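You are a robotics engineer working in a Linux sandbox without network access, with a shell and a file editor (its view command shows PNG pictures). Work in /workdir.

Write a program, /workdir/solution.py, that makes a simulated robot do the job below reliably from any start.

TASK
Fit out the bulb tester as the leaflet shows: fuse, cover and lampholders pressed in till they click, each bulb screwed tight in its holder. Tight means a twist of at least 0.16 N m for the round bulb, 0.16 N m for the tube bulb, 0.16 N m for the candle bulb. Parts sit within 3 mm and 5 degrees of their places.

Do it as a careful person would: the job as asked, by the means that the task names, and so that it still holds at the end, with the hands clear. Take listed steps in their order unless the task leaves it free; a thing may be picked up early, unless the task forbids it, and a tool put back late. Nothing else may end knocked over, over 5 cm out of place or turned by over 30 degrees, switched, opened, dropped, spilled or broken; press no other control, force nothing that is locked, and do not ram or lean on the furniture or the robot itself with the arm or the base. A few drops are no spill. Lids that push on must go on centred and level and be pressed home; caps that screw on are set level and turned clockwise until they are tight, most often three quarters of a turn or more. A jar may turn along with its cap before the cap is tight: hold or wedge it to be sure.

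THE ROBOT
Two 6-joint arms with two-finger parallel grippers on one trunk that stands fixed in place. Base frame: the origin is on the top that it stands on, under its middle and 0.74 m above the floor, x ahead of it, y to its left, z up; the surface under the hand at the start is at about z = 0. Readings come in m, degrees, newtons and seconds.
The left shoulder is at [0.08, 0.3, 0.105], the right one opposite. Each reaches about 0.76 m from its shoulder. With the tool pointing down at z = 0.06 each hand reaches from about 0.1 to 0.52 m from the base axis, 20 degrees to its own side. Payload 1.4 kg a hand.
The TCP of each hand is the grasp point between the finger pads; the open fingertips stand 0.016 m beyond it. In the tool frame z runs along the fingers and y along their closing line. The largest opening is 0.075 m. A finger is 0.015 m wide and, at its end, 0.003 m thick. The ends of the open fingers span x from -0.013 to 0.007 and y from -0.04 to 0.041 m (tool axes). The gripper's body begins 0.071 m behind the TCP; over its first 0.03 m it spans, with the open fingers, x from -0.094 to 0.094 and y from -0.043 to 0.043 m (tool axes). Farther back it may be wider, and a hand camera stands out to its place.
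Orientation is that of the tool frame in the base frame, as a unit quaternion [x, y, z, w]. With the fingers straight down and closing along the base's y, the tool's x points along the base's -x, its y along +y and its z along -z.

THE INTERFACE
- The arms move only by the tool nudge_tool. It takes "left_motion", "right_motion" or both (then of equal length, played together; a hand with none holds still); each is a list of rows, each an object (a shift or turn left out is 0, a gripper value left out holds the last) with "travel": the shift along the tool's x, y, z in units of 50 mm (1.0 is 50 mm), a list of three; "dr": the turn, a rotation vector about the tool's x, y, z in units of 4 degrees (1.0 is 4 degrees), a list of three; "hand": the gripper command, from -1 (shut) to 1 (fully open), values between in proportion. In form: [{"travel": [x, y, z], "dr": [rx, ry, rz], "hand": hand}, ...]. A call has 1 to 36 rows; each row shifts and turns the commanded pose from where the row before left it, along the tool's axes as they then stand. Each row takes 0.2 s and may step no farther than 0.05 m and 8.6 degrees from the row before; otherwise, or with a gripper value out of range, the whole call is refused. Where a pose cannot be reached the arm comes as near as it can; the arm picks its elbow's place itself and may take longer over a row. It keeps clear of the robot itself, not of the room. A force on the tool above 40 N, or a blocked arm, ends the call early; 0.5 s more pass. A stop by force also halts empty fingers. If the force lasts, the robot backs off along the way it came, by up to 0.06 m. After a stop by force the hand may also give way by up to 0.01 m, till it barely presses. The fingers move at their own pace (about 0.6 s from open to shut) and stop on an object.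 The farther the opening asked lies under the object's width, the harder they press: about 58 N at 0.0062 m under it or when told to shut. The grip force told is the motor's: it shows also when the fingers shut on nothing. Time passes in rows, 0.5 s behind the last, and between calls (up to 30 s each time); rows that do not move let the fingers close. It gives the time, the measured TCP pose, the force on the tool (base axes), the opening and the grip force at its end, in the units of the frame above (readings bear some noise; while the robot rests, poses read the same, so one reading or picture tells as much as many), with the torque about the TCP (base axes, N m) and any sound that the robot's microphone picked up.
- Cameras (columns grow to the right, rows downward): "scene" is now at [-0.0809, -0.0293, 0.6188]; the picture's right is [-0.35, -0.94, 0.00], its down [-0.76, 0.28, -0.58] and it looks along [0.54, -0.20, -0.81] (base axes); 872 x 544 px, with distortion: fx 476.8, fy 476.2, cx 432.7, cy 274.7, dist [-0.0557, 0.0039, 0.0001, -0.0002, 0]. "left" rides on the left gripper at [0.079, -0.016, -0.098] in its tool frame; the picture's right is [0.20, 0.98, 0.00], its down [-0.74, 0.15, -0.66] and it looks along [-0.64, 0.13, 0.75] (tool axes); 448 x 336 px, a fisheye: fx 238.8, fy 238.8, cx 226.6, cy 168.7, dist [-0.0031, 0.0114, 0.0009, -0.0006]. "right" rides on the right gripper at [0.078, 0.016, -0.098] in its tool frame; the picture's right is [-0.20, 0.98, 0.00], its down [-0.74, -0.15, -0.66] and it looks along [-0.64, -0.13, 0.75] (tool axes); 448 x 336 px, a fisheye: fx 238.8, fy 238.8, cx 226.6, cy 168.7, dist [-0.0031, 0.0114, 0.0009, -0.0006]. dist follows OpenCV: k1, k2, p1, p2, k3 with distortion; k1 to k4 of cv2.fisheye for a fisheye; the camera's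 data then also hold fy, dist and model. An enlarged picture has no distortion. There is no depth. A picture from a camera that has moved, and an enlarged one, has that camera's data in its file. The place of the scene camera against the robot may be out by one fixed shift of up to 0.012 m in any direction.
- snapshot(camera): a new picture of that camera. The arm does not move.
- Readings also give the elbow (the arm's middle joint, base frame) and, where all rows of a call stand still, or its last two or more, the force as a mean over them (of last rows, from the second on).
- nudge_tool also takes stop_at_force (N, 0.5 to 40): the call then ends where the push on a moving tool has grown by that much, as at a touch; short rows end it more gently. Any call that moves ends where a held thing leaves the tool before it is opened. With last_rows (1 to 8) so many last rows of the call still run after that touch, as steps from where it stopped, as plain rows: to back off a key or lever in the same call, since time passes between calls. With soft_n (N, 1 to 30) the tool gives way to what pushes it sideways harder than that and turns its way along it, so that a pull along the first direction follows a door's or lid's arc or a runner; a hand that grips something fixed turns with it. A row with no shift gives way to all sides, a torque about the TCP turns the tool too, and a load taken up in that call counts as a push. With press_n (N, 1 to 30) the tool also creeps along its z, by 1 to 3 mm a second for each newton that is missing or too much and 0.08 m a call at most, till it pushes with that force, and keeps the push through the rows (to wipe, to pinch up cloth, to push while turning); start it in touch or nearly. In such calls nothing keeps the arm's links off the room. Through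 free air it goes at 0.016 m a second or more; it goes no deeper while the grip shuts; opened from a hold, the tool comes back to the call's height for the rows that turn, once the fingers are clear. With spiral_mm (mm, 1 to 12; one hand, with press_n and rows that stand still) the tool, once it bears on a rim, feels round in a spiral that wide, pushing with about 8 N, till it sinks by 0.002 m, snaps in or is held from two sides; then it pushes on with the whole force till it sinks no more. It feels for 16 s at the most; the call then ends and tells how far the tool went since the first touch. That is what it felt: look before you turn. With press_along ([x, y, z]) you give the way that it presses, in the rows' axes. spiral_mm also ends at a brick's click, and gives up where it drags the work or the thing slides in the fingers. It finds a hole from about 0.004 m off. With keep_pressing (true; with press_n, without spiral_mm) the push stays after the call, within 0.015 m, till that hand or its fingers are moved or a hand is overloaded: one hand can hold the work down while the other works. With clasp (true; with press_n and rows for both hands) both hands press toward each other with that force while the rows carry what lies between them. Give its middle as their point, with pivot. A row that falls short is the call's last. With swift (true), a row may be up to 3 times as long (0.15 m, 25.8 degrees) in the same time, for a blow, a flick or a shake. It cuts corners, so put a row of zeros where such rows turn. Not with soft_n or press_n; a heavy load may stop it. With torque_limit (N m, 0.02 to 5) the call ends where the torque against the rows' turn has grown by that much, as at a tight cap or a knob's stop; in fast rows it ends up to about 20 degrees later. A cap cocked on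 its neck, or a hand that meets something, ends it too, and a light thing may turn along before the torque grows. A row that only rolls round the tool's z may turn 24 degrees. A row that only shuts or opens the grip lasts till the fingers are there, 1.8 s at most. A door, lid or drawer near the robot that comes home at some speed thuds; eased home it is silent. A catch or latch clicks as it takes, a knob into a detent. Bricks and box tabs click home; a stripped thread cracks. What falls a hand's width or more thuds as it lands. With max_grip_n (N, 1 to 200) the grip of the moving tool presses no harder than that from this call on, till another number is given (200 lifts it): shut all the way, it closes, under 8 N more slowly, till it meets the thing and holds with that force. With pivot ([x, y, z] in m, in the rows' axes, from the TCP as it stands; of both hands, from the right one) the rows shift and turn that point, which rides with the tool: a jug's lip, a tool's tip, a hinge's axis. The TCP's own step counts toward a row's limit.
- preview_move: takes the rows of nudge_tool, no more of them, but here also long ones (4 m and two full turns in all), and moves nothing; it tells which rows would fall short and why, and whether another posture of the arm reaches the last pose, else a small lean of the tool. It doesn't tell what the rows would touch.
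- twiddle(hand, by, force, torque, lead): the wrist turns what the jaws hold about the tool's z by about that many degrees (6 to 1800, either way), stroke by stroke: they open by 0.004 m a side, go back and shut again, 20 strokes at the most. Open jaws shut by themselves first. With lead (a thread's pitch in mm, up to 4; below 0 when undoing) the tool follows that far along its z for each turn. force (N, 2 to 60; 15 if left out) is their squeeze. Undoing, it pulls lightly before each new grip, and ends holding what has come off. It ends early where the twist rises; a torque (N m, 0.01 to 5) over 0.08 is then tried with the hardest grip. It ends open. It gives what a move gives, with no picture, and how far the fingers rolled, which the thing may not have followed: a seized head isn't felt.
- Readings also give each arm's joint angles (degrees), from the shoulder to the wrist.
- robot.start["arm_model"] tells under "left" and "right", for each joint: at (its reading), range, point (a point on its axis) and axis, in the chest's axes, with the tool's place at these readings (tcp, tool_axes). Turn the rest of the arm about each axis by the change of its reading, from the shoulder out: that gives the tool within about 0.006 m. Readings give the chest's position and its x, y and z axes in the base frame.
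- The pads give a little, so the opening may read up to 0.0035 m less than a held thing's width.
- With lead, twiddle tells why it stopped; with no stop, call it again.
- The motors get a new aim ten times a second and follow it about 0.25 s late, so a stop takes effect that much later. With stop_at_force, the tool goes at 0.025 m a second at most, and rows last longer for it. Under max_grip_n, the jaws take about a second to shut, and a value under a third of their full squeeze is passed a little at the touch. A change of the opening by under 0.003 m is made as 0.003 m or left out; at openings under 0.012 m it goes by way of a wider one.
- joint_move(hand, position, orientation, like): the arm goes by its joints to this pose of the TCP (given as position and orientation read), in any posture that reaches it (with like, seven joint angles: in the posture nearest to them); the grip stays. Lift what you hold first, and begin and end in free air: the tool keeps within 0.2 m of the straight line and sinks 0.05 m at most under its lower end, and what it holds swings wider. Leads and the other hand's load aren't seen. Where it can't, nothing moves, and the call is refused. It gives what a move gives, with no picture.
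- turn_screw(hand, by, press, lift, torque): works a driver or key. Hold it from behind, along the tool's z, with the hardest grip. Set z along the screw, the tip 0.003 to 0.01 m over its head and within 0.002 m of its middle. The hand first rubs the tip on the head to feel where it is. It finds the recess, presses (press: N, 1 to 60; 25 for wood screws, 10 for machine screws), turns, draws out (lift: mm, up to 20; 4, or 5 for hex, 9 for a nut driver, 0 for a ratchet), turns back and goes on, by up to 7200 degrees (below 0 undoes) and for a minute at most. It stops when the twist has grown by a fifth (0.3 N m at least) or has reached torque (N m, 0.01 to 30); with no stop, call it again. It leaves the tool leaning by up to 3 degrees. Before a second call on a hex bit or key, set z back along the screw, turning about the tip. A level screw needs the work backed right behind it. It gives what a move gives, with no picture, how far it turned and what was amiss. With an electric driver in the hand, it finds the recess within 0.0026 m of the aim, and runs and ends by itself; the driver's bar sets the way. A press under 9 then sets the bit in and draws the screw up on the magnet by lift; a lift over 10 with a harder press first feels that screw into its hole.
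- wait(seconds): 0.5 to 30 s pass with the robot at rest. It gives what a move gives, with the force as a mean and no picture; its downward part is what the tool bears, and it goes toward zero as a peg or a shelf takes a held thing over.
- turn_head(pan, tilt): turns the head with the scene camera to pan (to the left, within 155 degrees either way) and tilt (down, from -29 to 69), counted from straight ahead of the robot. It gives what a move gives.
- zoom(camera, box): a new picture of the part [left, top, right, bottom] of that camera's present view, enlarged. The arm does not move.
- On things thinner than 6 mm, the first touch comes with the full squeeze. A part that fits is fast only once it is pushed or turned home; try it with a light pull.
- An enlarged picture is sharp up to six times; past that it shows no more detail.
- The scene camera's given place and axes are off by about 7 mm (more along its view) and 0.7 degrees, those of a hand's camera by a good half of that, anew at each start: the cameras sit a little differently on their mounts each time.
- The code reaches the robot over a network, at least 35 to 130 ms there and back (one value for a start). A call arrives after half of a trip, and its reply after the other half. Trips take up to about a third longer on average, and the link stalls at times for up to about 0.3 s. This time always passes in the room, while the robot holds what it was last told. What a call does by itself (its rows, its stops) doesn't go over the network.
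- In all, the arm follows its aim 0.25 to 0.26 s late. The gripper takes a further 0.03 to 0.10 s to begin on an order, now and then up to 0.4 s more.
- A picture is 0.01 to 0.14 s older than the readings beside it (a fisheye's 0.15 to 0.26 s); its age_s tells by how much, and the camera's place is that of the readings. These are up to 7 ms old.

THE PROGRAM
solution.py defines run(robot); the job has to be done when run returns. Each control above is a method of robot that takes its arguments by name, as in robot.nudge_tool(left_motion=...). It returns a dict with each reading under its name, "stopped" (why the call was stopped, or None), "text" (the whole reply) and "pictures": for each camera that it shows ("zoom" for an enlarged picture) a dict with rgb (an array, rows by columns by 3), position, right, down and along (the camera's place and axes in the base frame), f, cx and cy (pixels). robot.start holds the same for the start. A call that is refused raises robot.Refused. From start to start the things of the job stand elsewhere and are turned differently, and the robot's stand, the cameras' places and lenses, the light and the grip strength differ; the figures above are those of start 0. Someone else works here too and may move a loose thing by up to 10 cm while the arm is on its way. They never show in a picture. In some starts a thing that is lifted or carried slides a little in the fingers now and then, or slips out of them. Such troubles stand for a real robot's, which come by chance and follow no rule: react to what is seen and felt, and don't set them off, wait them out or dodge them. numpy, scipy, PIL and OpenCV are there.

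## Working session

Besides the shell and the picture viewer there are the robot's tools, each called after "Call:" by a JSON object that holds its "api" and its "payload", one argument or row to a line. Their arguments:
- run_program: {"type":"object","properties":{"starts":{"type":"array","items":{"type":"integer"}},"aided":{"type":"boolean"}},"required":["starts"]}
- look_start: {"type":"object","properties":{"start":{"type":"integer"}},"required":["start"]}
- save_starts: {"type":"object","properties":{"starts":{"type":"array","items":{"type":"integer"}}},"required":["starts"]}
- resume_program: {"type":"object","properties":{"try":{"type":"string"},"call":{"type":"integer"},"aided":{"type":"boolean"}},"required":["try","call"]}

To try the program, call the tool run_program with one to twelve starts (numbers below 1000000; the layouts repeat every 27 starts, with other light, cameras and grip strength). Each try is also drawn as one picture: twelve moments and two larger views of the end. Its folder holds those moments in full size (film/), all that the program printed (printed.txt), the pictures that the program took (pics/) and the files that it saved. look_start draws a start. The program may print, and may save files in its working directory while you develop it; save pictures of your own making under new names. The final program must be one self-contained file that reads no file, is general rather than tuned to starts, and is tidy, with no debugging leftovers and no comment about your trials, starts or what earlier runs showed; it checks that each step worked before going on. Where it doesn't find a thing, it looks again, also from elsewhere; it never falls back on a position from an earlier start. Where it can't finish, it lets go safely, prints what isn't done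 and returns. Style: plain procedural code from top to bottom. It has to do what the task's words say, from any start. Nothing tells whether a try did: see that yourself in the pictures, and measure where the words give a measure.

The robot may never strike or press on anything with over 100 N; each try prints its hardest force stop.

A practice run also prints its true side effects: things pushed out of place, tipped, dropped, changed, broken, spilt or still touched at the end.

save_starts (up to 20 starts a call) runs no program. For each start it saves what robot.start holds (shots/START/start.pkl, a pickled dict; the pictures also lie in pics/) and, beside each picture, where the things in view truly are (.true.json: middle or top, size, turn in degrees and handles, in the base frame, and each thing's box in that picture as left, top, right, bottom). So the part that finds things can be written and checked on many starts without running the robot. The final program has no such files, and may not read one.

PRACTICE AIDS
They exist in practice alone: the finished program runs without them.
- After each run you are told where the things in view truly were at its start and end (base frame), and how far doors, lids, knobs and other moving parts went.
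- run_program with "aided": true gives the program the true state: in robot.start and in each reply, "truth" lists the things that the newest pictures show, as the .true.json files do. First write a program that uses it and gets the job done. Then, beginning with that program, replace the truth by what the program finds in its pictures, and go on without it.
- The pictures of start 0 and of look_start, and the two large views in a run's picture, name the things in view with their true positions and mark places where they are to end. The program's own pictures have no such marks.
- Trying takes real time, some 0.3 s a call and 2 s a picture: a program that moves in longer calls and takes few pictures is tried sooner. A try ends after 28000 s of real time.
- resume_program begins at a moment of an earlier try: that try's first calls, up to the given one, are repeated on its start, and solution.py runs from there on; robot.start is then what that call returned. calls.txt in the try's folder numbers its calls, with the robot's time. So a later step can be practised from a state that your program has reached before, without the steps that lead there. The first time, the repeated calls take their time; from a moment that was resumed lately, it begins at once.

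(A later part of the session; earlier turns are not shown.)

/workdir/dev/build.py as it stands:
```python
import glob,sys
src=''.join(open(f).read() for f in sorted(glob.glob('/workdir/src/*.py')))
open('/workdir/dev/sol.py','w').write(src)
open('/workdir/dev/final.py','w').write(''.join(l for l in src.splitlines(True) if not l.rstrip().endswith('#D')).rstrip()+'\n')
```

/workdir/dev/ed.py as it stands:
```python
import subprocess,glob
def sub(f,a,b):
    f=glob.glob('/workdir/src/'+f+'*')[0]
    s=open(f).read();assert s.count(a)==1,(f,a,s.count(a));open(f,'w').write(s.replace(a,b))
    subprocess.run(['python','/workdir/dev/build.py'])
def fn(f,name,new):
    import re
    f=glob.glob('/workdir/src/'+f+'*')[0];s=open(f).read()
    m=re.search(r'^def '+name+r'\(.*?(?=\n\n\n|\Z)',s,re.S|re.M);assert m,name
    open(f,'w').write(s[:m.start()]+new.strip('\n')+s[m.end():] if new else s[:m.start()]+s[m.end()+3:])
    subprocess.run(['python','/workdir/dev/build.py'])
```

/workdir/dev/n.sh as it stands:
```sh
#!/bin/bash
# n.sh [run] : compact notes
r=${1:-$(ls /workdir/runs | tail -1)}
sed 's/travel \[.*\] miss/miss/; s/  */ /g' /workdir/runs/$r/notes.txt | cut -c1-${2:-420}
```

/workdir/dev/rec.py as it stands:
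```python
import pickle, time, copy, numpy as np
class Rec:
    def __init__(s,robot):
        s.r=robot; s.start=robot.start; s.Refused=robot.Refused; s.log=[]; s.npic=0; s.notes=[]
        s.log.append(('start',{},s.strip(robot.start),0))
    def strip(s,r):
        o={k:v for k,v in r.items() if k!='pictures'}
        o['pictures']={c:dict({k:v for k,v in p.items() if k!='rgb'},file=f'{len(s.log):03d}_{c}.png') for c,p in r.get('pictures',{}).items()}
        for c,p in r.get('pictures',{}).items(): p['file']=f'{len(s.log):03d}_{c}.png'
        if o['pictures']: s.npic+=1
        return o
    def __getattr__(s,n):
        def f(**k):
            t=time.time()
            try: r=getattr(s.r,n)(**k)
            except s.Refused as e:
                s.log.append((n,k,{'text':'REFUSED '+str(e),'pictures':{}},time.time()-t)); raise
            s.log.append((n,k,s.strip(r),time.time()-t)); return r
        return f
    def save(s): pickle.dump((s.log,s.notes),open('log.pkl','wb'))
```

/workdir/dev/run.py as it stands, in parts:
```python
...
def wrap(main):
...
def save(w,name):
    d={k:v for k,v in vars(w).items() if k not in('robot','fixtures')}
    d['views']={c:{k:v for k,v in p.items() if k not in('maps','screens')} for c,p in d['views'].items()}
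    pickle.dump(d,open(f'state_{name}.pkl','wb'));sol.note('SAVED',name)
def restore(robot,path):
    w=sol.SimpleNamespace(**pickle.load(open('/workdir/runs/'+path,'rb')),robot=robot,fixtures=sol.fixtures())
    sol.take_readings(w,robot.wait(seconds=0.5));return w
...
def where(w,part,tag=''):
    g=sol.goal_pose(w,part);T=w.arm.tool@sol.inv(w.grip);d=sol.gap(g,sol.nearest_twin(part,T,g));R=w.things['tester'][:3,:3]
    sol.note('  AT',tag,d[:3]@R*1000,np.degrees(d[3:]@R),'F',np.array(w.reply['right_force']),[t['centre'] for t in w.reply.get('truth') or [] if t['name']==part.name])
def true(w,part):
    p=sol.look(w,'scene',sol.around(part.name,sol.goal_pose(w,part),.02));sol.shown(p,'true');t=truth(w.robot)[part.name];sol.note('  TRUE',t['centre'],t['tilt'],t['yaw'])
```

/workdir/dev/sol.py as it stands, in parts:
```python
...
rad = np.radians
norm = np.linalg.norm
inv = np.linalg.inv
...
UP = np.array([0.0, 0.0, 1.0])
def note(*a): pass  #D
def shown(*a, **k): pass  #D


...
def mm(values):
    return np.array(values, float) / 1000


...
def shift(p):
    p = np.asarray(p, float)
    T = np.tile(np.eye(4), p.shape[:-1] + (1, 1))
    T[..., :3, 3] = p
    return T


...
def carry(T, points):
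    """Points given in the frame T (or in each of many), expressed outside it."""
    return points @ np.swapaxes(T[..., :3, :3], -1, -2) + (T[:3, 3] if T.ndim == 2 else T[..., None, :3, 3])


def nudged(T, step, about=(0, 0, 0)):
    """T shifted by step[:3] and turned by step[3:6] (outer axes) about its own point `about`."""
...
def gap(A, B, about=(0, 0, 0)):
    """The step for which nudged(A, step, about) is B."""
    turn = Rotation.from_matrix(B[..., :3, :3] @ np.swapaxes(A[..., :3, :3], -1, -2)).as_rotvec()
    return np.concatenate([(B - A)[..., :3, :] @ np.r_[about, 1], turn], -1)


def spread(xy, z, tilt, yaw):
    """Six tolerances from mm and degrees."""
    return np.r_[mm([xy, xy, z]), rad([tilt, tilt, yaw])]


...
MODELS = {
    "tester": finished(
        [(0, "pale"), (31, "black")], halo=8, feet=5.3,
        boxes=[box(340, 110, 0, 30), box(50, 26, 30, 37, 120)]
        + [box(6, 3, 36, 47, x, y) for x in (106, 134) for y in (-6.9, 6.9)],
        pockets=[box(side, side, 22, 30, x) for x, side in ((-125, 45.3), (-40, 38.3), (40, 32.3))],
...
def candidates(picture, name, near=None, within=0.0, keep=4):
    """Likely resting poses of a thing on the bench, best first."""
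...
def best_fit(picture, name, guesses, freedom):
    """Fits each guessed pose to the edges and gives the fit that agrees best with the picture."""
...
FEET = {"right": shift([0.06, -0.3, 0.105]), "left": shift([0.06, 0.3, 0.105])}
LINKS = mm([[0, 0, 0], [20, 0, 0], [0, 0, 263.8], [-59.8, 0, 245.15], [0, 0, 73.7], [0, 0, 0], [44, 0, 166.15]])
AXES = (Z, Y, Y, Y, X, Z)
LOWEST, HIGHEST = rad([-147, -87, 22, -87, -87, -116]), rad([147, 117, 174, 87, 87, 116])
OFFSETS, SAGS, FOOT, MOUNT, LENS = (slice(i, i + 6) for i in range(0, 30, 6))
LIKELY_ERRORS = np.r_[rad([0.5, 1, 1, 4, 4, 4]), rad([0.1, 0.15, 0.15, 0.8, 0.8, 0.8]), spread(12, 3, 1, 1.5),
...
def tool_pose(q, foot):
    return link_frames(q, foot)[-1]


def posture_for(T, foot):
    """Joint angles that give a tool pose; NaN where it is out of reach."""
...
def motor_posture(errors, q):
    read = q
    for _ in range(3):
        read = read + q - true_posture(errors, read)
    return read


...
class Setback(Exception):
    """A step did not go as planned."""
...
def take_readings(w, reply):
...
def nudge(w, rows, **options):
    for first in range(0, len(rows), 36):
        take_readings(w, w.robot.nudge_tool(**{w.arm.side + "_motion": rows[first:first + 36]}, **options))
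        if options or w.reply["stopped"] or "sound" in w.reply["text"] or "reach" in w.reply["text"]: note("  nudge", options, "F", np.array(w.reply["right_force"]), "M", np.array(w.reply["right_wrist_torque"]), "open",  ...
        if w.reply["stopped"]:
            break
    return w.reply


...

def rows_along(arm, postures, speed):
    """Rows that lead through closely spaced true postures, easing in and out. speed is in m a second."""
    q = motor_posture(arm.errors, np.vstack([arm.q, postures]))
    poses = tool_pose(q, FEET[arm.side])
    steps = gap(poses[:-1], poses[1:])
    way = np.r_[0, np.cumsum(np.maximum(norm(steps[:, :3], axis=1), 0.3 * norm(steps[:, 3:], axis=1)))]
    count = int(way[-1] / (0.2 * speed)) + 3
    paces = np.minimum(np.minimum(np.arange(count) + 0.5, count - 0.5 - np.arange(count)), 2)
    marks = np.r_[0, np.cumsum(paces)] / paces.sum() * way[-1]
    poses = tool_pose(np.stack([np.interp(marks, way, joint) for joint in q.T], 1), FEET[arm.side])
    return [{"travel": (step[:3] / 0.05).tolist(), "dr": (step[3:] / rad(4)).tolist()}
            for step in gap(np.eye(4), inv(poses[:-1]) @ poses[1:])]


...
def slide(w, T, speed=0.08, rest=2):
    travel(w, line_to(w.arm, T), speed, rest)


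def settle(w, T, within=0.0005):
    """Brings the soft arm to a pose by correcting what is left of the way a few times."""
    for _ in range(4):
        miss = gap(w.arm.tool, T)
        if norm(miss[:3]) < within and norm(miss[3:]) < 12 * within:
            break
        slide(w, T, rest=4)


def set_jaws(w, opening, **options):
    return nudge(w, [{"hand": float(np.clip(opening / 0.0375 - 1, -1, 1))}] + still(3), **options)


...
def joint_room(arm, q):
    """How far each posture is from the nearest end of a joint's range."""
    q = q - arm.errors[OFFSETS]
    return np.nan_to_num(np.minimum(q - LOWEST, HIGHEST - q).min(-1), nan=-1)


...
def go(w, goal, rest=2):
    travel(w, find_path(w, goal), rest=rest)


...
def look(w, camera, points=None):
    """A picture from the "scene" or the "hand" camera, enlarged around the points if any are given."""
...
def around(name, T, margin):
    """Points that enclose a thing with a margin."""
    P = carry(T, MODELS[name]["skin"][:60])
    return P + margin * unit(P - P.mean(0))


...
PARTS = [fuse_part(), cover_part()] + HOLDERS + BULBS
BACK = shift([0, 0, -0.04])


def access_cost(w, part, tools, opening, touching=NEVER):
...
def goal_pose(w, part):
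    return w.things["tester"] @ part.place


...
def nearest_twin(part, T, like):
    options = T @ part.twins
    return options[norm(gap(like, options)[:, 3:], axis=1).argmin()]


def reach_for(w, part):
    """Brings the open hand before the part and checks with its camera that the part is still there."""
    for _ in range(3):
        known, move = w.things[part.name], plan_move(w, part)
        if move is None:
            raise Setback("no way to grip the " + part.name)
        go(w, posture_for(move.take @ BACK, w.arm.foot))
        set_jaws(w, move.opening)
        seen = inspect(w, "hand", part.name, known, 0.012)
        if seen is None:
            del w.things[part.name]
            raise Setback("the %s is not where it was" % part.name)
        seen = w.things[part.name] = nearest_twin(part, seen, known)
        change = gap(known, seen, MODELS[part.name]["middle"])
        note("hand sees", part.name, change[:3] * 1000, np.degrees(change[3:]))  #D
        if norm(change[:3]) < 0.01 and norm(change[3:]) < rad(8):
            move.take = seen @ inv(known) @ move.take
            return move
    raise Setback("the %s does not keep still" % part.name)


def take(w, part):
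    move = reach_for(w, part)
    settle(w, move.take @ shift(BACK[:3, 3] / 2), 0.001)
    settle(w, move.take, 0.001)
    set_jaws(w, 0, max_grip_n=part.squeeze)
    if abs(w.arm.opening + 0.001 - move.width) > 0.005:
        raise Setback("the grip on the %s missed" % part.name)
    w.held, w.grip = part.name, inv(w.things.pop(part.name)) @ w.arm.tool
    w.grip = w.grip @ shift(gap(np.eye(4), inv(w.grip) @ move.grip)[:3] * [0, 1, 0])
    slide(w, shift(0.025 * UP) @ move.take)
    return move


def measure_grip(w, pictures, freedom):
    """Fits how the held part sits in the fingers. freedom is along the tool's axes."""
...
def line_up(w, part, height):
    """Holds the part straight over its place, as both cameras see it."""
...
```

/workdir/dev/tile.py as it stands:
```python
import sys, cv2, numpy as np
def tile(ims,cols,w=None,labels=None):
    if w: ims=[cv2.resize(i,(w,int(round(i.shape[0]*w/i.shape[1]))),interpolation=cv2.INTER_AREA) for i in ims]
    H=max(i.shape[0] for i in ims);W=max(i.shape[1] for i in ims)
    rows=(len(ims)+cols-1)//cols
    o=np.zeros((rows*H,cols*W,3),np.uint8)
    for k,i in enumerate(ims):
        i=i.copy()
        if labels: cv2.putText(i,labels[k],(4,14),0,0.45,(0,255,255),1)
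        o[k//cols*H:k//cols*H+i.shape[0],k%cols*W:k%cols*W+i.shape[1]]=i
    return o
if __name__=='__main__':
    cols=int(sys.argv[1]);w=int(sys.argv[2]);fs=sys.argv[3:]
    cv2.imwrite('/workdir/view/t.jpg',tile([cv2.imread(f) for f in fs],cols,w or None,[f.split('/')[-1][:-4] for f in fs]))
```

```bash
cd /workdir && dev/n.sh
```

```text
[2 177s r3] miss [-0.54 -0.38 -4.94] [-0.01 0.26 -0.13]
[2 177s r3] AT [-0.18 0.32 1.07] [0.05 0.09 0.16] F [0.9 0.1 1.9] [[0.467, -0.198, 0.052]]
[3 180s r6] AT [0, 0, -5, 0, 0, 0]None[-0.07, 0.0, -0.01] [ 0.29 -0.08 0.18] [ 0.3 -0.16 0.09] F [ 0.5 -0.4 8.4] [[0.467, -0.198, 0.052]]
[4 182s r8] AT [0, 0, -10, 0, 0, 0]None[-0.03, -0.04, -0.02] [ 0.39 -0.47 -0.57] [-0.02 -0.29 -0. ] F [ 0. -2.3 12.7] [[0.467, -0.198, 0.052]]
[5 185s r11] AT [0, 0, -14, 0, 0, 0]None[-0.01, -0.09, 0.01] [ 0.31 -0.7 -1. ] [-0.07 -0.19 0.01] F [ 0.8 -1.2 16.2] [[0.467, -0.198, 0.052]]
[6 188s r14] AT [0, 0, -18, 0, 0, 0]snap[0.02, -0.04, 0.01] [ 0.37 -0.65 -1.36] [-0.32 -0.19 0.12] F [-0.7 0.3 16.6] [[0.467, -0.198, 0.052]]
[7 191s r17] AT [0, 0, -22, 0, 0, 0]None[0.01, -0.06, -0.04] [ 0.5 -1.65 -1.98] [-0.36 -0.11 0.23] F [-1.3 0.4 21.9] [[0.467, -0.198, 0.052]]
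[8 193s r20] AT [0, 0, -10, 0, 0, 0]None[-0.05, -0.04, 0.04] [ 0.34 -0.47 -0.92] [-0.01 -0.07 0.24] F [-0.1 -0.2 11.7] [[0.467, -0.198, 0.052]]
[9 196s r23] AT [5, 0, -10, 0, 0, 0]None[0.0, 0.01, 0.04] [ 2.23 -0.79 -0.72] [-0.01 -0.03 -0.12] F [-2.4 0.9 9. ] [[0.467, -0.198, 0.052]]
[10 199s r25] AT [-5, 0, -10, 0, 0, 0]None[-0.02, -0.14, -0.03] [-1.55 -0.98 -1.05] [-0.19 0.58 0.47] F [0.1 0. 9.9] [[0.467, -0.198, 0.052]]
[11 202s r28] AT [0, 5, -10, 0, 0, 0]None[0.04, -0.11, -0.02] [-1.95 1.29 -0.25] [0.38 0.71 0.45] F [-2. -6.2 9.8] [[0.467, -0.198, 0.052]]
[12 204s r31] AT [0, -5, -10, 0, 0, 0]None[0.08, -0.04, 0.01] [ 2.45 -2.13 -0.99] [ 0.09 0.02 -0.11] F [-1.1 3.1 9.1] [[0.467, -0.198, 0.052]]
[13 207s r34] AT [0, 0, -5, 0, 0, 0.3]None[0.01, 0.05, -0.15] [-0.25 0.23 -0.59] [0.36 0.16 0.75] F [-0.3 0.1 4.7] [[0.467, -0.198, 0.052]]
[14 210s r37] AT [0, 0, -5, 0, 0, -0.3]None[-0.01, -0.05, 0.19] [ 0.71 0.02 -0.38] [ 0.26 0.26 -0.44] F [-0.2 -0.1 6.9] [[0.467, -0.198, 0.052]]
[15 213s r39] AT [0, 0, 0, 0, 0, 0]None[-0.04, -0.05, 0.02] [-1.11 0.79 0.69] [0.37 0.47 0.32] F [0.1 0.6 2.5] [[0.467, -0.198, 0.052]]
[16 216s r42] AT [0, 0, 5, 0, 0, 0]None[0.07, -0.08, -0.02] [-0.82 0.81 1.25] [0.63 0.47 0.28] F [ 0.1 -1.4 -2.3] [[0.467, -0.198, 0.052]]
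[17 218s r44] AT [0, 0, 0, 0, 0, 0]None[0.08, -0.06, -0.02] [-0.94 0.64 0.72] [0.42 0.39 0.16] F [-1.5 -0.7 1.4] [[0.467, -0.198, 0.052]]
[17 218s r44] 0 [82.41 -0.04] 0.915
[17 218s r44] 1 [74.27 0.66] 0.99
[17 218s r44] 2 [62.68 1.06] 0.909
[17 218s r44] 3 [11.62 -0.23] 0.764
[17 218s r44] 4 [10.75 -0.04] 0.992
[17 218s r44] 5 [8.44 0.01] 0.939
```

```bash
cd /workdir/dev && python - <<'E'
from ed import *
sub('d','''def rows_along(arm, postures, speed):''','''def rows_through(arm, q):
    """The rows that lead from each of these motor readings to the next."""
    poses = tool_pose(q, FEET[arm.side])
    return [{"travel": (step[:3] / 0.05).tolist(), "dr": (step[3:] / rad(4)).tolist()}
            for step in gap(np.eye(4), inv(poses[:-1]) @ poses[1:])]


def rows_along(arm, postures, speed):''')
sub('d','''    poses = tool_pose(np.stack([np.interp(marks, way, joint) for joint in q.T], 1), FEET[arm.side])
    return [{"travel": (step[:3] / 0.05).tolist(), "dr": (step[3:] / rad(4)).tolist()}
            for step in gap(np.eye(4), inv(poses[:-1]) @ poses[1:])]
''','''    return rows_through(arm, np.stack([np.interp(marks, way, joint) for joint in q.T], 1))
''')
sub('c','AXES = (Z, Y, Y, Y, X, Z)\n','AXES = (Z, Y, Y, Y, X, Z)\nSTIFFNESS = np.array([80, 80, 80, 10, 10, 10])\n')
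fn('g','press','''
def bends_for(arm, forces):
    """How far the aim of each soft joint must lie past it for the pads to exert these forces."""
    levers = gap(arm.tool, tool_pose(arm.q + 1e-6 * np.eye(6), arm.foot), PADS)[:, :3] / 1e-6
    return forces @ levers.T / STIFFNESS


def push(w, forces):
    """Exerts these forces, one a row, and then none."""
    bends = bends_for(w.arm, np.vstack([0 * UP, forces, 0 * UP]))
    return nudge(w, rows_through(w.arm, motor_posture(w.arm.errors, w.arm.q) + bends))


def lower_onto(w, goal):
    """Lowers the tool with a few newtons at most, steering it over the goal. Gives the height that is left."""
    aim = height = gap(goal, w.arm.tool)[Z]
    stuck = 0
    while stuck < (2 if height < 0.003 else 5):
        step = max(-0.004, height - 0.009 - aim)
        slide(w, shift((height + step) * UP) @ goal)
        stuck += height - gap(goal, w.arm.tool)[Z] < 0.001
        aim, height = aim + step, gap(goal, w.arm.tool)[Z]
        note("   lower", aim * 1000, height * 1000, np.array(w.reply["right_force"]))  #D
    return height


def press_home(w):
    for force in (18, 26, 33):
        if "snap" in str(push(w, np.outer(np.r_[1:7, 6, 6, 6, 6, 4.5, 3, 1.5] / 6, -force * UP)).get("heard")):
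            note("snap", force)  #D
            return True
    return False


def let_go(w, opening):
    w.things[w.held] = w.arm.tool @ inv(w.grip)
    w.held = None
    set_jaws(w, opening)
    slide(w, w.arm.tool @ BACK)
''')
sub('f','BACK = shift([0, 0, -0.04])\n','BACK = shift([0, 0, -0.04])\nPADS = mm([-3, 0, 8])\n')
sub('d','"sound" in w.reply["text"]','"heard" in w.reply["text"]')
sub('d','if norm(miss[:3]) < within and','if norm(miss[:3] * [1, 1, 0.5]) < within and')
E
cd ..; cat > solution.py <<'E'
import sys; sys.path.insert(0,'/workdir/dev')
from run import *
from sol import *
import sol
def main(robot):
    w=restore(robot,'013_start8/state_b.pkl');part=PARTS[0]
    part.place=inv(w.things['tester'])@nearest_twin(part,goal_pose(w,part),w.arm.tool@inv(w.grip))
    lower_onto(w,goal_pose(w,part)@w.grip);where(w,part);press_home(w);let_go(w,.022)
    for k,part in enumerate(PARTS[1:4]):
        w.arm.trim=np.eye(4);take_readings(w,w.reply);save(w,'c%d'%k)
        move=take(w,part)
        measure_grip(w,[look(w,'hand',around(part.name,w.arm.tool@inv(w.grip),.01))],spread(1.5,1.5,4,4))
        part.place=inv(w.things['tester'])@nearest_twin(part,goal_pose(w,part),move.leave@inv(w.grip))
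        go(w,posture_for(shift((part.entry+.02)*UP)@goal_pose(w,part)@w.grip,w.arm.foot))
        line_up(w,part,part.entry+.008);where(w,part);save(w,'d%d'%k)
        h=lower_onto(w,goal_pose(w,part)@w.grip);where(w,part)
        if h>.003:break
        press_home(w);let_go(w,move.opening);true(w,part)
    save(w,'e')
run=wrap(main)
E
```

```text
(no output)
```

Call:
{"api": "resume_program", "payload": {
  "try": "013_start8",
  "call": 100,
  "aided": true
}}

```text
start 8: the program ran to its end; ended at 290 s after 62 calls; force stops 0; side effects: tester holder white is still touched; picture: runs/017_start8/film.png
truly, at the start (base frame, m): white lampholder middle [0.339, -0.226, 0.022], turned -58.0 degrees; round bulb middle [0.225, -0.36, 0.019], turned 173.0 degrees; black lampholder middle [0.161, -0.044, 0.022], turned 178.0 degrees; tube bulb middle [0.475, -0.523, 0.014], turned -76.0 degrees; brown lampholder middle [0.233, 0.141, 0.015], turned 65.0 degrees; candle bulb middle [0.17, -0.21, 0.017], turned 154.0 degrees; cartridge fuse middle [0.348, -0.307, 0.005], turned -63.0 degrees; fuse cover middle [0.197, -0.109, 0.014], turned 59.0 degrees; bulb block middle [0.509, -0.396, 0.012], turned -45.0 degrees; fuse cradle middle [0.566, -0.325, 0.012], turned -45.0 degrees; leaflet middle [0.608, -0.019, 0.133], turned -50.0 degrees
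truly, at the end (base frame, m): white lampholder middle [0.293, -0.025, 0.056], turned 45.0 degrees; black lampholder middle [0.161, -0.044, 0.022], turned 178.0 degrees; tube bulb middle [0.475, -0.523, 0.014], turned -76.0 degrees; brown lampholder middle [0.233, 0.141, 0.015], turned 65.0 degrees; candle bulb middle [0.17, -0.21, 0.017], turned 154.0 degrees; fuse cover middle [0.467, -0.198, 0.05], turned -45.0 degrees; leaflet middle [0.608, -0.019, 0.133], turned -50.0 degrees
```

```bash
cd /workdir && dev/n.sh | grep -v path
```

```text
[2 177s r4] miss [ 0.66 -0.05 0.38] [-0.04 -0.19 -0.05]
[2 177s r4] lower 6.14 5.76 [ 0.8 -0.4 0.5]
[3 178s r5] miss [-1.01 -0.43 -0.93] [-0.06 0.07 -0.14]
[3 178s r5] lower 2.14 2.69 [0.9 0.1 0.2]
[4 180s r7] miss [-0.28 -0.12 -2.41] [-0.16 0.47 -0.08]
[4 180s r7] lower -1.86 1.09 [1.5 1.4 1.5]
[5 182s r8] miss [-0.28 -0.42 -3.8 ] [-0.17 0.46 0.03]
[5 182s r8] lower -5.86 0.895 [ 0.6 -1.4 4.7]
[6 183s r10] miss [-0.29 -0.43 -2.13] [-0.07 0.42 0.03]
[6 183s r10] lower -8.11 0.781 [-1.9 -1.2 2.6]
[6 183s r10] AT [-0.05 0.57 0.8 ] [ 0.35 -0.25 -0.03] F [-1.9 -1.2 2.6] [[0.467, -0.198, 0.052]]
[7 187s r14] nudge {} F [ 3.9 -0.9 4.5] M [-0.04 -0.08 -0.05] open 8.8 36 ['heard: snap']
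[7 187s r14] snap 18
[9 190s r16] miss [ 0.86 -1.92 13.26] [ 0.24 -1.57 0.22]
[9 190s r16] SAVED c0
[9 190s r16] plan fuse cover stop 1 cost 1.05 0.224 0.825 tilts [15.1 15. ] [-1. -1.]
[10 196s r20] miss [-2.61 1.74 -1.56] [ 0.64 0.64 -0.22]
[12 198s r23] inspect hand fuse cover 0.884 1 96
[12 198s r23] hand sees fuse cover [-0.64 0.71 0.17] [ 0.01 -0.06 0. ]
[13 201s r26] miss [-0.07 0.68 -2.16] [-0.49 0.39 0.02]
[14 203s r27] miss [0.29 0.89 0.65] [-0.04 -0.15 0.05]
[15 205s r28] miss [-0.1 -0.39 -1.8 ] [ 0.18 -0.3 0.05]
[16 207s r30] nudge {'max_grip_n': 40} F [ 0. -0.3 0.8] M [-0.01 0. 0.03] open 33.4 35.7 []
[17 209s r32] miss [0.61 0.42 4.57] [ 0.27 -0.24 0.07]
[18 209s r33] held 0.966 57 [ 0.14 -0.1 -0.51] [ 0.5 -0.19 0.21]
[19 214s r39] miss [ 1.17 -1.05 -4.38] [-0.05 -0.02 -0.32]
[20 216s r41] miss [-0.88 -0.91 -1.64] [-0.22 0.3 -0. ]
[21 218s r43] miss [0.91 0.01 2.26] [-0.07 -0.25 0.03]
[22 220s r45] miss [-0.68 -0.2 -0.81] [-0.14 0.14 -0.13]
[23 220s r45] trim 0.938 152 [ 0.07 1.18 -0.01] [0.13 0.08 0.07]
[24 220s r47] held 0.982 108 [ 0.06 0.17 -0.12] [-0.34 0.21 -0.23]
[25 223s r49] miss [-0.31 -0.21 -0.09] [-0.2 0.1 0.06]
[25 223s r49] AT [ 0.05 0.44 29.08] [ 0.21 0.07 -0.06] F [0.7 0.1 0.4] [[0.467, -0.198, 0.079]]
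[25 223s r49] SAVED d0
[26 225s r50] miss [0.61 0.68 1.2 ] [ 0.45 -0.15 0.04]
[26 225s r50] lower 25.1 23.9 [-0.6 0.1 -0.1]
[27 226s r52] miss [-0.28 0.51 -1.21] [ 0.33 -0.09 0.17]
[27 226s r52] lower 21.1 21.1 [-0.4 0.4 0.5]
[28 228s r53] miss [-0.65 0.05 1.25] [0.01 0.02 0.09]
[28 228s r53] lower 17.1 15.8 [-0.3 0.4 -0.1]
[29 229s r55] miss [-0.02 -0.35 0.5 ] [ 0.03 0.01 -0.02]
[29 229s r55] lower 13.1 11.3 [0.4 0.3 0.4]
[30 231s r56] miss [ 0.2 0.49 -0.11] [0.01 0.02 0.09]
[30 231s r56] lower 9.09 7.45 [0.1 0.8 1.1]
[31 232s r58] miss [-0.18 -0.21 -1.73] [-0.05 0.16 0.07]
[31 232s r58] lower 5.09 5.18 [0.4 0.4 0.3]
[32 234s r60] miss [-0.16 -0.3 -0.4 ] [-0.04 0.16 -0.04]
[32 234s r60] lower 1.09 1.58 [-0.7 0. 2. ]
[33 236s r62] miss [-0.35 -0.39 -3.86] [-0.21 0.34 -0.08]
[33 236s r62] lower -2.91 1.43 [ 0.7 -0.4 4.1]
[34 237s r63] miss [-0.44 -0.39 -3.72] [-0.17 0.45 -0.08]
[34 237s r63] lower -6.91 1.15 [1.5 1.2 6.1]
[34 237s r63] AT [0.11 0.76 1.17] [ 0.44 -0.2 0.08] F [1.5 1.2 6.1] [[0.467, -0.198, 0.051]]
[35 241s r68] nudge {} F [0.9 1.6 1.1] M [-0.12 0.11 -0.07] open 33.4 36 ['heard: snap']
[35 241s r68] snap 18
[37 244s r70] miss [ 0.34 1.16 10.86] [ 0.25 -1.2 0.1 ]
[38 244s r71] TRUE [0.467, -0.198, 0.05] 0 -45
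[38 244s r71] SAVED c1
[38 244s r71] plan white lampholder stop 1 cost 0.495 0.0571 0.438 tilts [0.2 0. ] [ 1. -1.]
[39 250s r75] miss [-0.59 -1.29 -4.9 ] [0.35 0.74 0.16]
[41 251s r79] inspect hand white lampholder 0.674 0.948 221
[41 251s r79] hand sees white lampholder [-0.52 -0.55 -0.03] [ 0.09 -0.19 -0.03]
[42 256s r81] miss [-0.59 -0.23 -1.76] [ 0.02 0.36 -0.1 ]
[43 258s r82] miss [ 0.2 -0.51 0.95] [-0.09 -0.35 0.01]
[44 260s r84] miss [-0.29 -1.03 -0.69] [-0.15 -0.02 0.01]
[45 262s r85] miss [-0.19 -0.41 0.21] [-0.15 -0.02 0.01]
[46 264s r87] nudge {'max_grip_n': 40} F [-0.5 1. 0.7] M [ 0. -0.01 -0.02] open 38.1 36.2 []
[47 265s r89] miss [ 0.26 -0.15 5.25] [ 0.02 -0.33 -0.1 ]
[48 265s r90] held 0.978 134 [-0.05 5.9 0.09] [ 0.16 0.1 -0.06]
[49 271s r97] miss [-1.24 1.63 -4.91] [ 0.02 -0.12 0.4 ]
[50 273s r99] miss [ 0.23 0.62 -0.33] [-0.07 0.19 -0.27]
[51 273s r100] trim 0.957 88 [ 0.54 -0.53 0.13] [-0.05 0.02 -0.01]
[52 273s r102] held 0.945 171 [0.01 0.03 0.01] [-0.03 0.12 0.19]
[53 276s r104] miss [0.02 0.16 0.38] [ 0.11 0.19 -0.06]
[53 276s r104] AT [ 0.22 -0.1 15.6 ] [ 0.06 -0.21 0.06] F [ 0.8 0.2 -0.1] [[0.294, -0.026, 0.065]]
[53 276s r104] SAVED d1
[54 278s r106] miss [ 0.19 -0.18 -0.71] [-0.15 -0.06 0.09]
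[54 278s r106] lower 11.6 12.3 [-0.3 0. -0.8]
[55 279s r107] miss [-0.13 -0.53 -1.09] [-0.15 -0.06 0.09]
[55 279s r107] lower 7.62 9.41 [-0.1 -0.2 0.6]
[56 281s r109] miss [ 0.38 -0.29 -2.11] [-0.1 0.04 -0.07]
[56 281s r109] lower 3.62 7.52 [-0.1 0. 1.6]
[57 282s r111] miss [-0.23 0.33 -2.91] [-0.1 0.04 0.19]
[57 282s r111] lower -0.382 6.43 [-0.5 0.6 3.2]
[58 284s r113] miss [ 0.08 -0.37 -1.99] [-0.14 0.2 -0.07]
[58 284s r113] lower -2.57 6.23 [0. 1. 3.4]
[59 286s r115] miss [-0.12 -0.06 -0.1 ] [-0.14 0.2 -0.07]
[59 286s r115] lower -2.77 6.14 [ 0.2 -0.2 4.8]
[60 287s r117] miss [-0.02 -0.06 -0.09] [-0.14 0.2 -0.07]
[60 287s r117] lower -2.86 6.14 [-0.3 -0.3 3.9]
[61 289s r119] miss [ 0.07 -0.37 0.06] [ 0.1 -0.06 -0.07]
[61 289s r119] lower -2.86 6.08 [ 0. -1.8 1. ]
[62 290s r121] miss [-0.24 -0.16 -0.06] [ 0.1 -0.06 -0.07]
[62 290s r121] lower -2.92 6.09 [-1.2 -1. 3. ]
[62 290s r121] AT [0.06 0.21 6.08] [-0.12 -0.03 0.07] F [-1.2 -1. 3. ] [[0.293, -0.025, 0.056]]
[62 290s r121] SAVED e
```

```bash
cd /workdir/dev && python - <<'E'
from ed import *
sub('g','''    w.held, w.grip = part.name, inv(w.things.pop(part.name)) @ w.arm.tool
    w.grip = w.grip @ shift(gap(np.eye(4), inv(w.grip) @ move.grip)[:3] * [0, 1, 0])
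''','''    centred = w.arm.tool @ shift((inv(w.arm.tool) @ move.take)[:3, 3] * [0, 1, 0])
    w.held, w.grip = part.name, inv(w.things.pop(part.name)) @ centred
''')
E
cd ..; cat > solution.py <<'E'
import sys; sys.path.insert(0,'/workdir/dev')
from run import *
from sol import *
import sol
def main(robot):
    w=restore(robot,'017_start8/state_e.pkl');part=PARTS[2]
    def pics():true(w,part);sol.shown(look(w,'hand',around(part.name,goal_pose(w,part),.01)),'hand')
    pics()
    for force in (6,12,18,26,33):
        push(w, np.outer(np.r_[1:7, 6, 6, 6, 6, 4.5, 3, 1.5] / 6, -force * UP));where(w,part,str(force))
        if w.reply.get('heard'):break
    pics();save(w,'f')
run=wrap(main)
E
```

```text
(no output)
```

Call:
{"api": "resume_program", "payload": {
  "try": "017_start8",
  "call": 162,
  "aided": true
}}

```text
start 8: the program ran to its end; ended at 303 s after 8 calls; force stops 0; side effects: tester holder white is still touched; picture: runs/018_start8/film.png
truly, at the start (base frame, m): white lampholder middle [0.339, -0.226, 0.022], turned -58.0 degrees; round bulb middle [0.225, -0.36, 0.019], turned 173.0 degrees; black lampholder middle [0.161, -0.044, 0.022], turned 178.0 degrees; tube bulb middle [0.475, -0.523, 0.014], turned -76.0 degrees; brown lampholder middle [0.233, 0.141, 0.015], turned 65.0 degrees; candle bulb middle [0.17, -0.21, 0.017], turned 154.0 degrees; cartridge fuse middle [0.348, -0.307, 0.005], turned -63.0 degrees; fuse cover middle [0.197, -0.109, 0.014], turned 59.0 degrees; bulb block middle [0.509, -0.396, 0.012], turned -45.0 degrees; fuse cradle middle [0.566, -0.325, 0.012], turned -45.0 degrees; leaflet middle [0.608, -0.019, 0.133], turned -50.0 degrees
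truly, at the end (base frame, m): white lampholder middle [0.293, -0.025, 0.05], turned 45.0 degrees; black lampholder middle [0.161, -0.044, 0.022], turned 178.0 degrees; tube bulb middle [0.475, -0.523, 0.014], turned -76.0 degrees; brown lampholder middle [0.233, 0.141, 0.015], turned 65.0 degrees; candle bulb middle [0.17, -0.21, 0.017], turned 154.0 degrees; fuse cover middle [0.467, -0.198, 0.05], turned -45.0 degrees; leaflet middle [0.608, -0.019, 0.133], turned -50.0 degrees
```

```bash
cd /workdir && tail -2 runs/017_start8/calls.txt | cut -c1-100; dev/n.sh | grep -v path;  python dev/tile.py 4 400 runs/018*/fit/*
```

```text
161 288.7 s nudge_tool
162 290.2 s nudge_tool
[2 292s r4] TRUE [0.293, -0.025, 0.056] 0 45
[4 296s r10] AT 6 [ 0.5 -0.11 5.43] [-0.48 -0.02 -0.09] F [-2.7 -1. 3.5] [[0.294, -0.025, 0.055]]
[5 299s r15] AT 12 [ 1. -0.34 3.85] [-0.33 -0.1 -0.09] F [-1.7 -1.2 -0.1] [[0.293, -0.025, 0.054]]
[6 303s r20] nudge {} F [ 0. 1.5 -0.5] M [ 0. -0.01 0.07] open 38.1 35.7 ['heard: snap']
[6 303s r20] AT 18 [-0.49 0.04 0.7 ] [-0.3 -0.2 0.06] F [ 0. 1.5 -0.5] [[0.293, -0.025, 0.05]]
[7 303s r21] TRUE [0.293, -0.025, 0.05] 0 45
[8 303s r22] SAVED f
```

View /workdir/view/t.jpg

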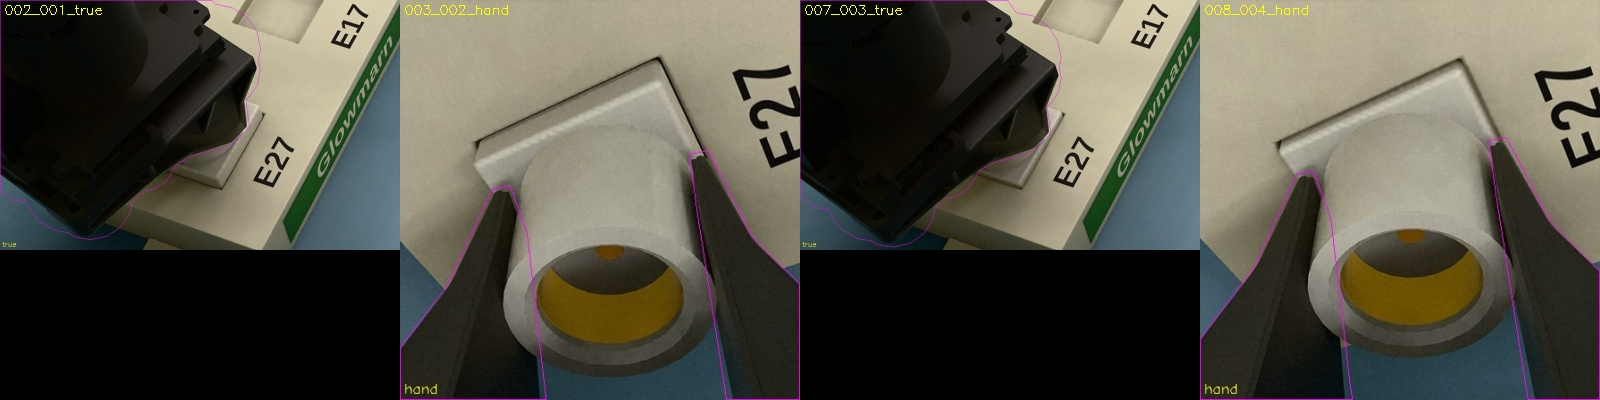

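```bash
cd /workdir && cat >> src/g_handling.py <<'E'


def held_pose(w):
    return w.arm.tool @ inv(w.grip)


def bring(w, part):
    """Takes the part and holds it over its place; on the way it is set down and gripped anew as often as needed."""
    for _ in range(4):
        move = take(w, part)
        measure_grip(w, [look(w, "hand", around(part.name, held_pose(w), 0.01))], spread(1.5, 1.5, 4, 4))
        target = move.leave @ inv(move.take) @ move.source
        if move.direct:
            part.place = inv(w.things["tester"]) @ nearest_twin(part, goal_pose(w, part), target)
            go(w, posture_for(shift((part.entry + 0.02) * UP) @ goal_pose(w, part) @ w.grip, w.arm.foot))
            return move
        go(w, posture_for(shift(0.025 * UP) @ target @ w.grip, w.arm.foot))
        settle(w, shift(0.008 * UP) @ target @ w.grip, 0.0015)
        lower_onto(w, target @ w.grip)
        let_go(w, move.opening)
    raise Setback("no grip brings the %s to its place" % part.name)
E
cd dev; python - <<'E'
from ed import *
sub('g','move.take = seen @ inv(known) @ move.take','move.take, move.source = seen @ inv(known) @ move.take, seen')
sub('g','''    return height


def press_home''','''    return height, height - aim


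def press_home''')
sub('g','''        lower_onto(w, target @ w.grip)
        let_go''','''        ease(w, lower_onto(w, target @ w.grip)[1])
        let_go''')
sub('g','''def press_home''','''def ease(w, depth):
    slide(w, shift(depth * UP) @ w.arm.tool)


def press_home''')
E
cd ..; cat > solution.py <<'E'
import sys; sys.path.insert(0,'/workdir/dev')
from run import *
from sol import *
import sol
def main(robot):
    w=restore(robot,'018_start8/state_f.pkl');part=PARTS[2]
    let_go(w,.052)
    for k,part in enumerate(PARTS[3:6]):
        w.arm.trim=np.eye(4);take_readings(w,w.reply);save(w,'c%d'%k)
        move=bring(w,part)
        line_up(w,part,part.entry+.008);where(w,part);save(w,'d%d'%k)
        h,d=lower_onto(w,goal_pose(w,part)@w.grip);where(w,part)
        if k==2:break
        press_home(w);ease(w,.004);let_go(w,move.opening);true(w,part)
    true(w,part);sol.shown(look(w,'hand',around(part.name,goal_pose(w,part),.01)),'hand')
    save(w,'e')
run=wrap(main)
E
```

```text
(no output)
```

Call:
{"api": "resume_program", "payload": {
  "try": "018_start8",
  "call": 170,
  "aided": true
}}

```text
start 8: the program ran to its end; ended at 482 s after 89 calls; force stops 0; side effects: tester holder brown is still touched; picture: runs/019_start8/film.png
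truly, at the start (base frame, m): white lampholder middle [0.339, -0.226, 0.022], turned -58.0 degrees; round bulb middle [0.225, -0.36, 0.019], turned 173.0 degrees; black lampholder middle [0.161, -0.044, 0.022], turned 178.0 degrees; tube bulb middle [0.475, -0.523, 0.014], turned -76.0 degrees; brown lampholder middle [0.233, 0.141, 0.015], turned 65.0 degrees; candle bulb middle [0.17, -0.21, 0.017], turned 154.0 degrees; cartridge fuse middle [0.348, -0.307, 0.005], turned -63.0 degrees; fuse cover middle [0.197, -0.109, 0.014], turned 59.0 degrees; bulb block middle [0.509, -0.396, 0.012], turned -45.0 degrees; fuse cradle middle [0.566, -0.325, 0.012], turned -45.0 degrees; leaflet middle [0.608, -0.019, 0.133], turned -50.0 degrees
truly, at the end (base frame, m): white lampholder middle [0.293, -0.025, 0.05], turned 45.0 degrees; round bulb middle [0.225, -0.36, 0.019], turned 173.0 degrees; black lampholder middle [0.354, -0.085, 0.05], turned 45.0 degrees; tube bulb middle [0.475, -0.523, 0.014], turned -76.0 degrees; brown lampholder middle [0.41, -0.141, 0.054], turned -135.0 degrees; candle bulb middle [0.17, -0.21, 0.017], turned 154.0 degrees; fuse cover middle [0.467, -0.198, 0.05], turned -45.0 degrees; leaflet middle [0.608, -0.019, 0.133], turned -50.0 degrees; fuse cradle middle [0.566, -0.325, 0.012], turned -45.0 degrees; bulb block middle [0.509, -0.396, 0.012], turned -45.0 degrees
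  return nudge(w, rows_through(w.arm, motor_posture(w.arm.errors, w.arm.q) + bends))
  File "/workdir/dev/sol.py", line 711, in nudge
    take_readings(w, w.robot.nudge_tool(**{w.arm.side + "_motion": rows[first:first + 36]}, **options))
                     ~~~~~~~~~~~~~~~~~~^^^^^^^^^^^^^^^^^^^^^^^^^^^^^^^^^^^^^^^^^^^^^^^^^^^^^^^^^^^^^^^
  File "/workdir/dev/rec.py", line 15, in f
    try: r=getattr(s.r,n)(**k)
           ~~~~~~~~~~~~~~^^^^^
           ~~~~~~~~~~~~^^
Refused: row 11 steps farther than a row can; nothing moved
```

```bash
cd /workdir && dev/n.sh | grep -v "path\|miss"
```

```text
[3 308s r5] SAVED c0
[3 308s r6] plan black lampholder stop 1 cost 0.485 0.0354 0.45 tilts [0.24 0. ] [ 1. -1.]
[6 315s r11] inspect hand black lampholder 0.712 0.987 228
[6 315s r11] hand sees black lampholder [-0.15 -0.03 -0.23] [ 0.26 0. -0.13]
[15 334s r22] nudge {'max_grip_n': 40} F [0.7 0. 0.4] M [ 0. 0.02 -0.01] open 28.4 35.8 []
[17 336s r25] held 0.979 138 [ 0.07 -0.1 -0.44] [-0.1 -0.11 -0.1 ]
[20 346s r37] trim 0.854 82 [0.4 0.24 0.04] [-0.03 0.35 -0.03]
[21 346s r38] held 0.945 208 [ 0.29 0.14 -0.42] [-0.1 -0.38 0.14]
[25 354s r47] AT [ 0.3 -0.15 16.3 ] [ 0.03 0.1 -0.06] F [-0.3 0.3 -1.3] [[0.353, -0.085, 0.066]]
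[25 354s r47] SAVED d0
[26 356s r48] lower 12.3 15.8 [-0.6 0.2 -0.4]
[27 358s r50] lower 8.31 12.1 [ 0.2 -1. -0.9]
[28 359s r51] lower 4.31 9.37 [-0.2 -0.2 0.6]
[29 361s r53] lower 0.369 7.35 [-1.1 -0.2 0.6]
[30 362s r54] lower -1.65 7.44 [-1.2 -0.5 2. ]
[31 364s r56] lower -1.56 7.44 [-0.4 -1.2 1. ]
[32 366s r57] lower -1.56 7.44 [-1.1 -0.9 1.6]
[33 367s r59] lower -1.56 7.06 [-0.4 -0.4 1.4]
[33 367s r59] AT [-0.6 0.05 7.06] [-0.48 0.19 0.19] F [-0.4 -0.4 1.4] [[0.354, -0.085, 0.057]]
[35 374s r67] nudge {} F [4.1 2.5 1.5] M [-0.03 0.27 0.03] open 28.4 36.1 ['heard: snap']
[35 374s r67] snap 26
[39 379s r73] TRUE [0.354, -0.085, 0.05] 0 45
[39 379s r73] SAVED c1
[39 379s r75] plan brown lampholder stop 43 cost 4.87 0.366 0.391 tilts [20.63 21.4 ] [-1. -1.]
[42 390s r85] inspect hand brown lampholder 0.902 1 134
[42 390s r85] hand sees brown lampholder [-0.75 0.66 0.6 ] [ 0.56 -0.23 0.54]
[47 401s r92] nudge {'max_grip_n': 40} F [0.3 0.5 0.7] M [-0.03 -0.02 0. ] open 26 35.6 []
[49 403s r95] held 1 88 [ 0.04 -0.15 -0.26] [-0.26 -0.49 -0.44]
[54 417s r108] lower 3.02 5.46 [ 0.5 -0.1 0.9]
[55 418s r109] lower -0.98 1.24 [ 0.8 0.1 -1.2]
[56 420s r110] lower -4.98 0.648 [0.5 0.6 3.5]
[57 422s r112] lower -8.35 0.498 [-0.3 0.8 7.5]
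[60 427s r116] plan brown lampholder stop 1 cost 2.56 0.493 2.06 tilts [28.67 65. ] [ 1. -1.]
[63 432s r121] inspect hand brown lampholder 0.826 0.981 158
[63 432s r121] hand sees brown lampholder [-1.5 0.85 -1.13] [ 0.71 0.01 -0.18]
[68 444s r128] nudge {'max_grip_n': 40} F [-0.1 0.2 -0.3] M [ 0.02 0.03 -0.03] open 26 35.6 []
[70 446s r131] held 1 109 [ 0.89 -0.19 0.12] [ 0.7 -0.42 0.27]
[74 457s r142] trim 0.85 91 [ 0.24 -1.83 -0.55] [ 0.03 -0.08 -0.21]
[75 457s r144] held 0.974 185 [-0.56 -0.06 0.7 ] [-0.11 0.38 0.07]
[79 466s r152] AT [-0. 0.94 17.17] [ 0.16 0.12 -0.07] F [ 0.6 0.7 -0.9] [[0.41, -0.14, 0.066]]
[79 466s r152] SAVED d1
[80 468s r153] lower 13.2 17.2 [-0.8 -0.3 -1. ]
[81 469s r154] lower 9.15 13 [-0.1 0. 0.7]
[82 471s r156] lower 5.15 9.9 [-0.3 0.6 0.3]
[83 472s r157] lower 1.15 7.62 [-2.3 -1.1 2.3]
[84 474s r159] lower -1.38 6.91 [-2.6 -2.1 2.1]
[85 475s r160] lower -2.09 6.31 [-4.6 -4.5 4.5]
[86 477s r162] lower -2.69 6.3 [-5.3 -3.3 4.8]
[87 479s r163] lower -2.7 6.3 [-4. -3.3 5.1]
[87 479s r163] AT [0.12 0.04 6.3 ] [0.04 0.1 0.04] F [-4. -3.3 5.1] [[0.41, -0.142, 0.056]]
[89 482s r167] Traceback (most recent call last):
 File "/workdir/dev/run.py", line 21, in run
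 try: main(R)
 ~~~~^^^
 File "solution.py", line 14, in main
 press_home(w);ease(w,.004);let_go(w,move.opening);true(w,part)
 ~~~~~~~~~~^^^
 File "/workdir/dev/sol.py", line 1357, in press_home
 if "snap" in str(push(w, np.outer(np.r_[1:7, 6, 6, 6, 6, 4.5, 3, 1.5] / 6, -force * UP)).get("heard")):
 ~~~~^^^^^^^^^^^^^^^^^^^^^^^^^^^^^^^^^^^^^^^^^^^^^^^^^^^^^^^^^^^^^^^^^^^
 File "/workdir/dev/sol.py", line 1335, in push
 return nudge(w, rows_through(w.arm, motor_posture(w.arm.errors, w.arm.q) + bends))
 File "/workdir/dev/sol.py", line 711, in nudge
 take_readings(w, w.robot.nudge_tool(**{w.arm.side + "_motion": rows[first:first + 36]}, **options))
 ~~~~~~~~~~~~~~~~~~^^^^^^^^^^^^^^^^^^^^^^^^^^^^^^^^^^^^^^^^^^^^^^^^^^^^^^^^^^^^^^^
 File "/workdir/dev/rec.py", line 15, in f
 try: r=getattr(s.r,n)(**k)
 ~~~~~~~~~~~~~~^^^^^
 ~~~~~~~~~~~~^^
Refused: row 11 steps farther than a row can; nothing moved
```

```bash
cd /workdir/dev; tail -2 ../runs/019_start8/calls.txt; python - <<'E'
from ed import *
fn('g','push','''
def push(w, forces):
    """Exerts these forces one after the other, and then none."""
    bends = bends_for(w.arm, np.vstack([0 * UP, forces, 0 * UP]))
    bends = np.vstack([np.linspace(a, b, int(np.abs(b - a).sum() / rad(5)) + 1, endpoint=False)
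                       for a, b in zip(bends, bends[1:])] + [bends[-1]])
    return nudge(w, rows_through(w.arm, motor_posture(w.arm.errors, w.arm.q) + bends))
''')
fn('g','press_home','''
def press_home(w):
    """Presses the held part down, harder each time, till it clicks."""
    for force in (18, 26, 32):
        bends = bends_for(w.arm, -force * UP)
        if np.abs(bends).max() > rad(20) or joint_room(w.arm, w.arm.q + bends) < 0:
            break
        if "snap" in str(push(w, np.outer([0.3, 0.6, 1, 1, 1, 1, 1, 0.5], -force * UP)).get("heard")):
            note("snap", force)  #D
            return True
    return False
''')
sub('g','''    slide(w, shift(0.025 * UP) @ move.take)
''','')
sub('g','''        move = take(w, part)
''','''        move = take(w, part)
        slide(w, shift(0.025 * UP) @ move.take)
''')
fn('e','inspect','''
def at_rest(name, T):
    """Whether this is one of the ways in which the thing lies on the bare bench."""
    return any(abs(T[Z, 3] - rest[Z, 3]) < 0.003 and abs(abs(T[Z, Z]) - abs(rest[Z, Z])) < 0.05
               for rest in MODELS[name]["rests"])


def inspect(w, camera, name, T, doubt):
    """Takes a close look for a thing within doubt of T. Gives its pose, or None if it isn't there."""
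    picture = look(w, camera, around(name, T, doubt + 0.01))
    if at_rest(name, T):
        guesses = candidates(picture, name, carry(T, MODELS[name]["middle"]), doubt, keep=2)
        fit = best_fit(picture, name, [T] + [pose for match, pose in guesses[:8] if match > 0.2], spread(2, 0.4, 0.4, 6))
        if fit["count"]:
            turns = np.outer(rad([0, -30, -15, 15, 30, 45]), [0, 0, 0, 0, 0, 1])
            fit = best_fit(picture, name, nudged(fit["pose"], turns, MODELS[name]["middle"]), spread(0.7, 0.4, 0.4, 5))
    else:
        fit = best_fit(picture, name, [T] * 3, spread(2, 2, 3, 3))
    note("inspect", camera, name, fit["match"], fit["share"], fit["count"])  #D
    return fit["pose"] if fit["match"] > 0.42 and fit["share"] > 0.5 and fit["count"] > 30 else None
''')
E
cd ..; cat > solution.py <<'E'
import sys; sys.path.insert(0,'/workdir/dev')
from run import *
from sol import *
import sol
def main(robot):
    w=restore(robot,'019_start8/state_d1.pkl');part=PARTS[4]
    ease(w,.006);let_go(w,.04);move=take(w,part);press_home(w);let_go(w,move.opening);true(w,part)
    part=PARTS[5]
    w.arm.trim=np.eye(4);take_readings(w,w.reply);save(w,'c')
    move=bring(w,part)
    line_up(w,part,part.entry+.008);where(w,part);save(w,'d')
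    h,d=lower_onto(w,goal_pose(w,part)@w.grip);where(w,part)
    true(w,part);sol.shown(look(w,'hand',around(part.name,goal_pose(w,part),.01)),'hand')
    save(w,'e')
    ease(w,d);let_go(w,move.opening);true(w,part);sol.shown(look(w,'hand',around(part.name,goal_pose(w,part),.01)),'hand')
    save(w,'f')
run=wrap(main)
E
```

```text
257 478.6 s nudge_tool
258 481.9 s nudge_tool
```

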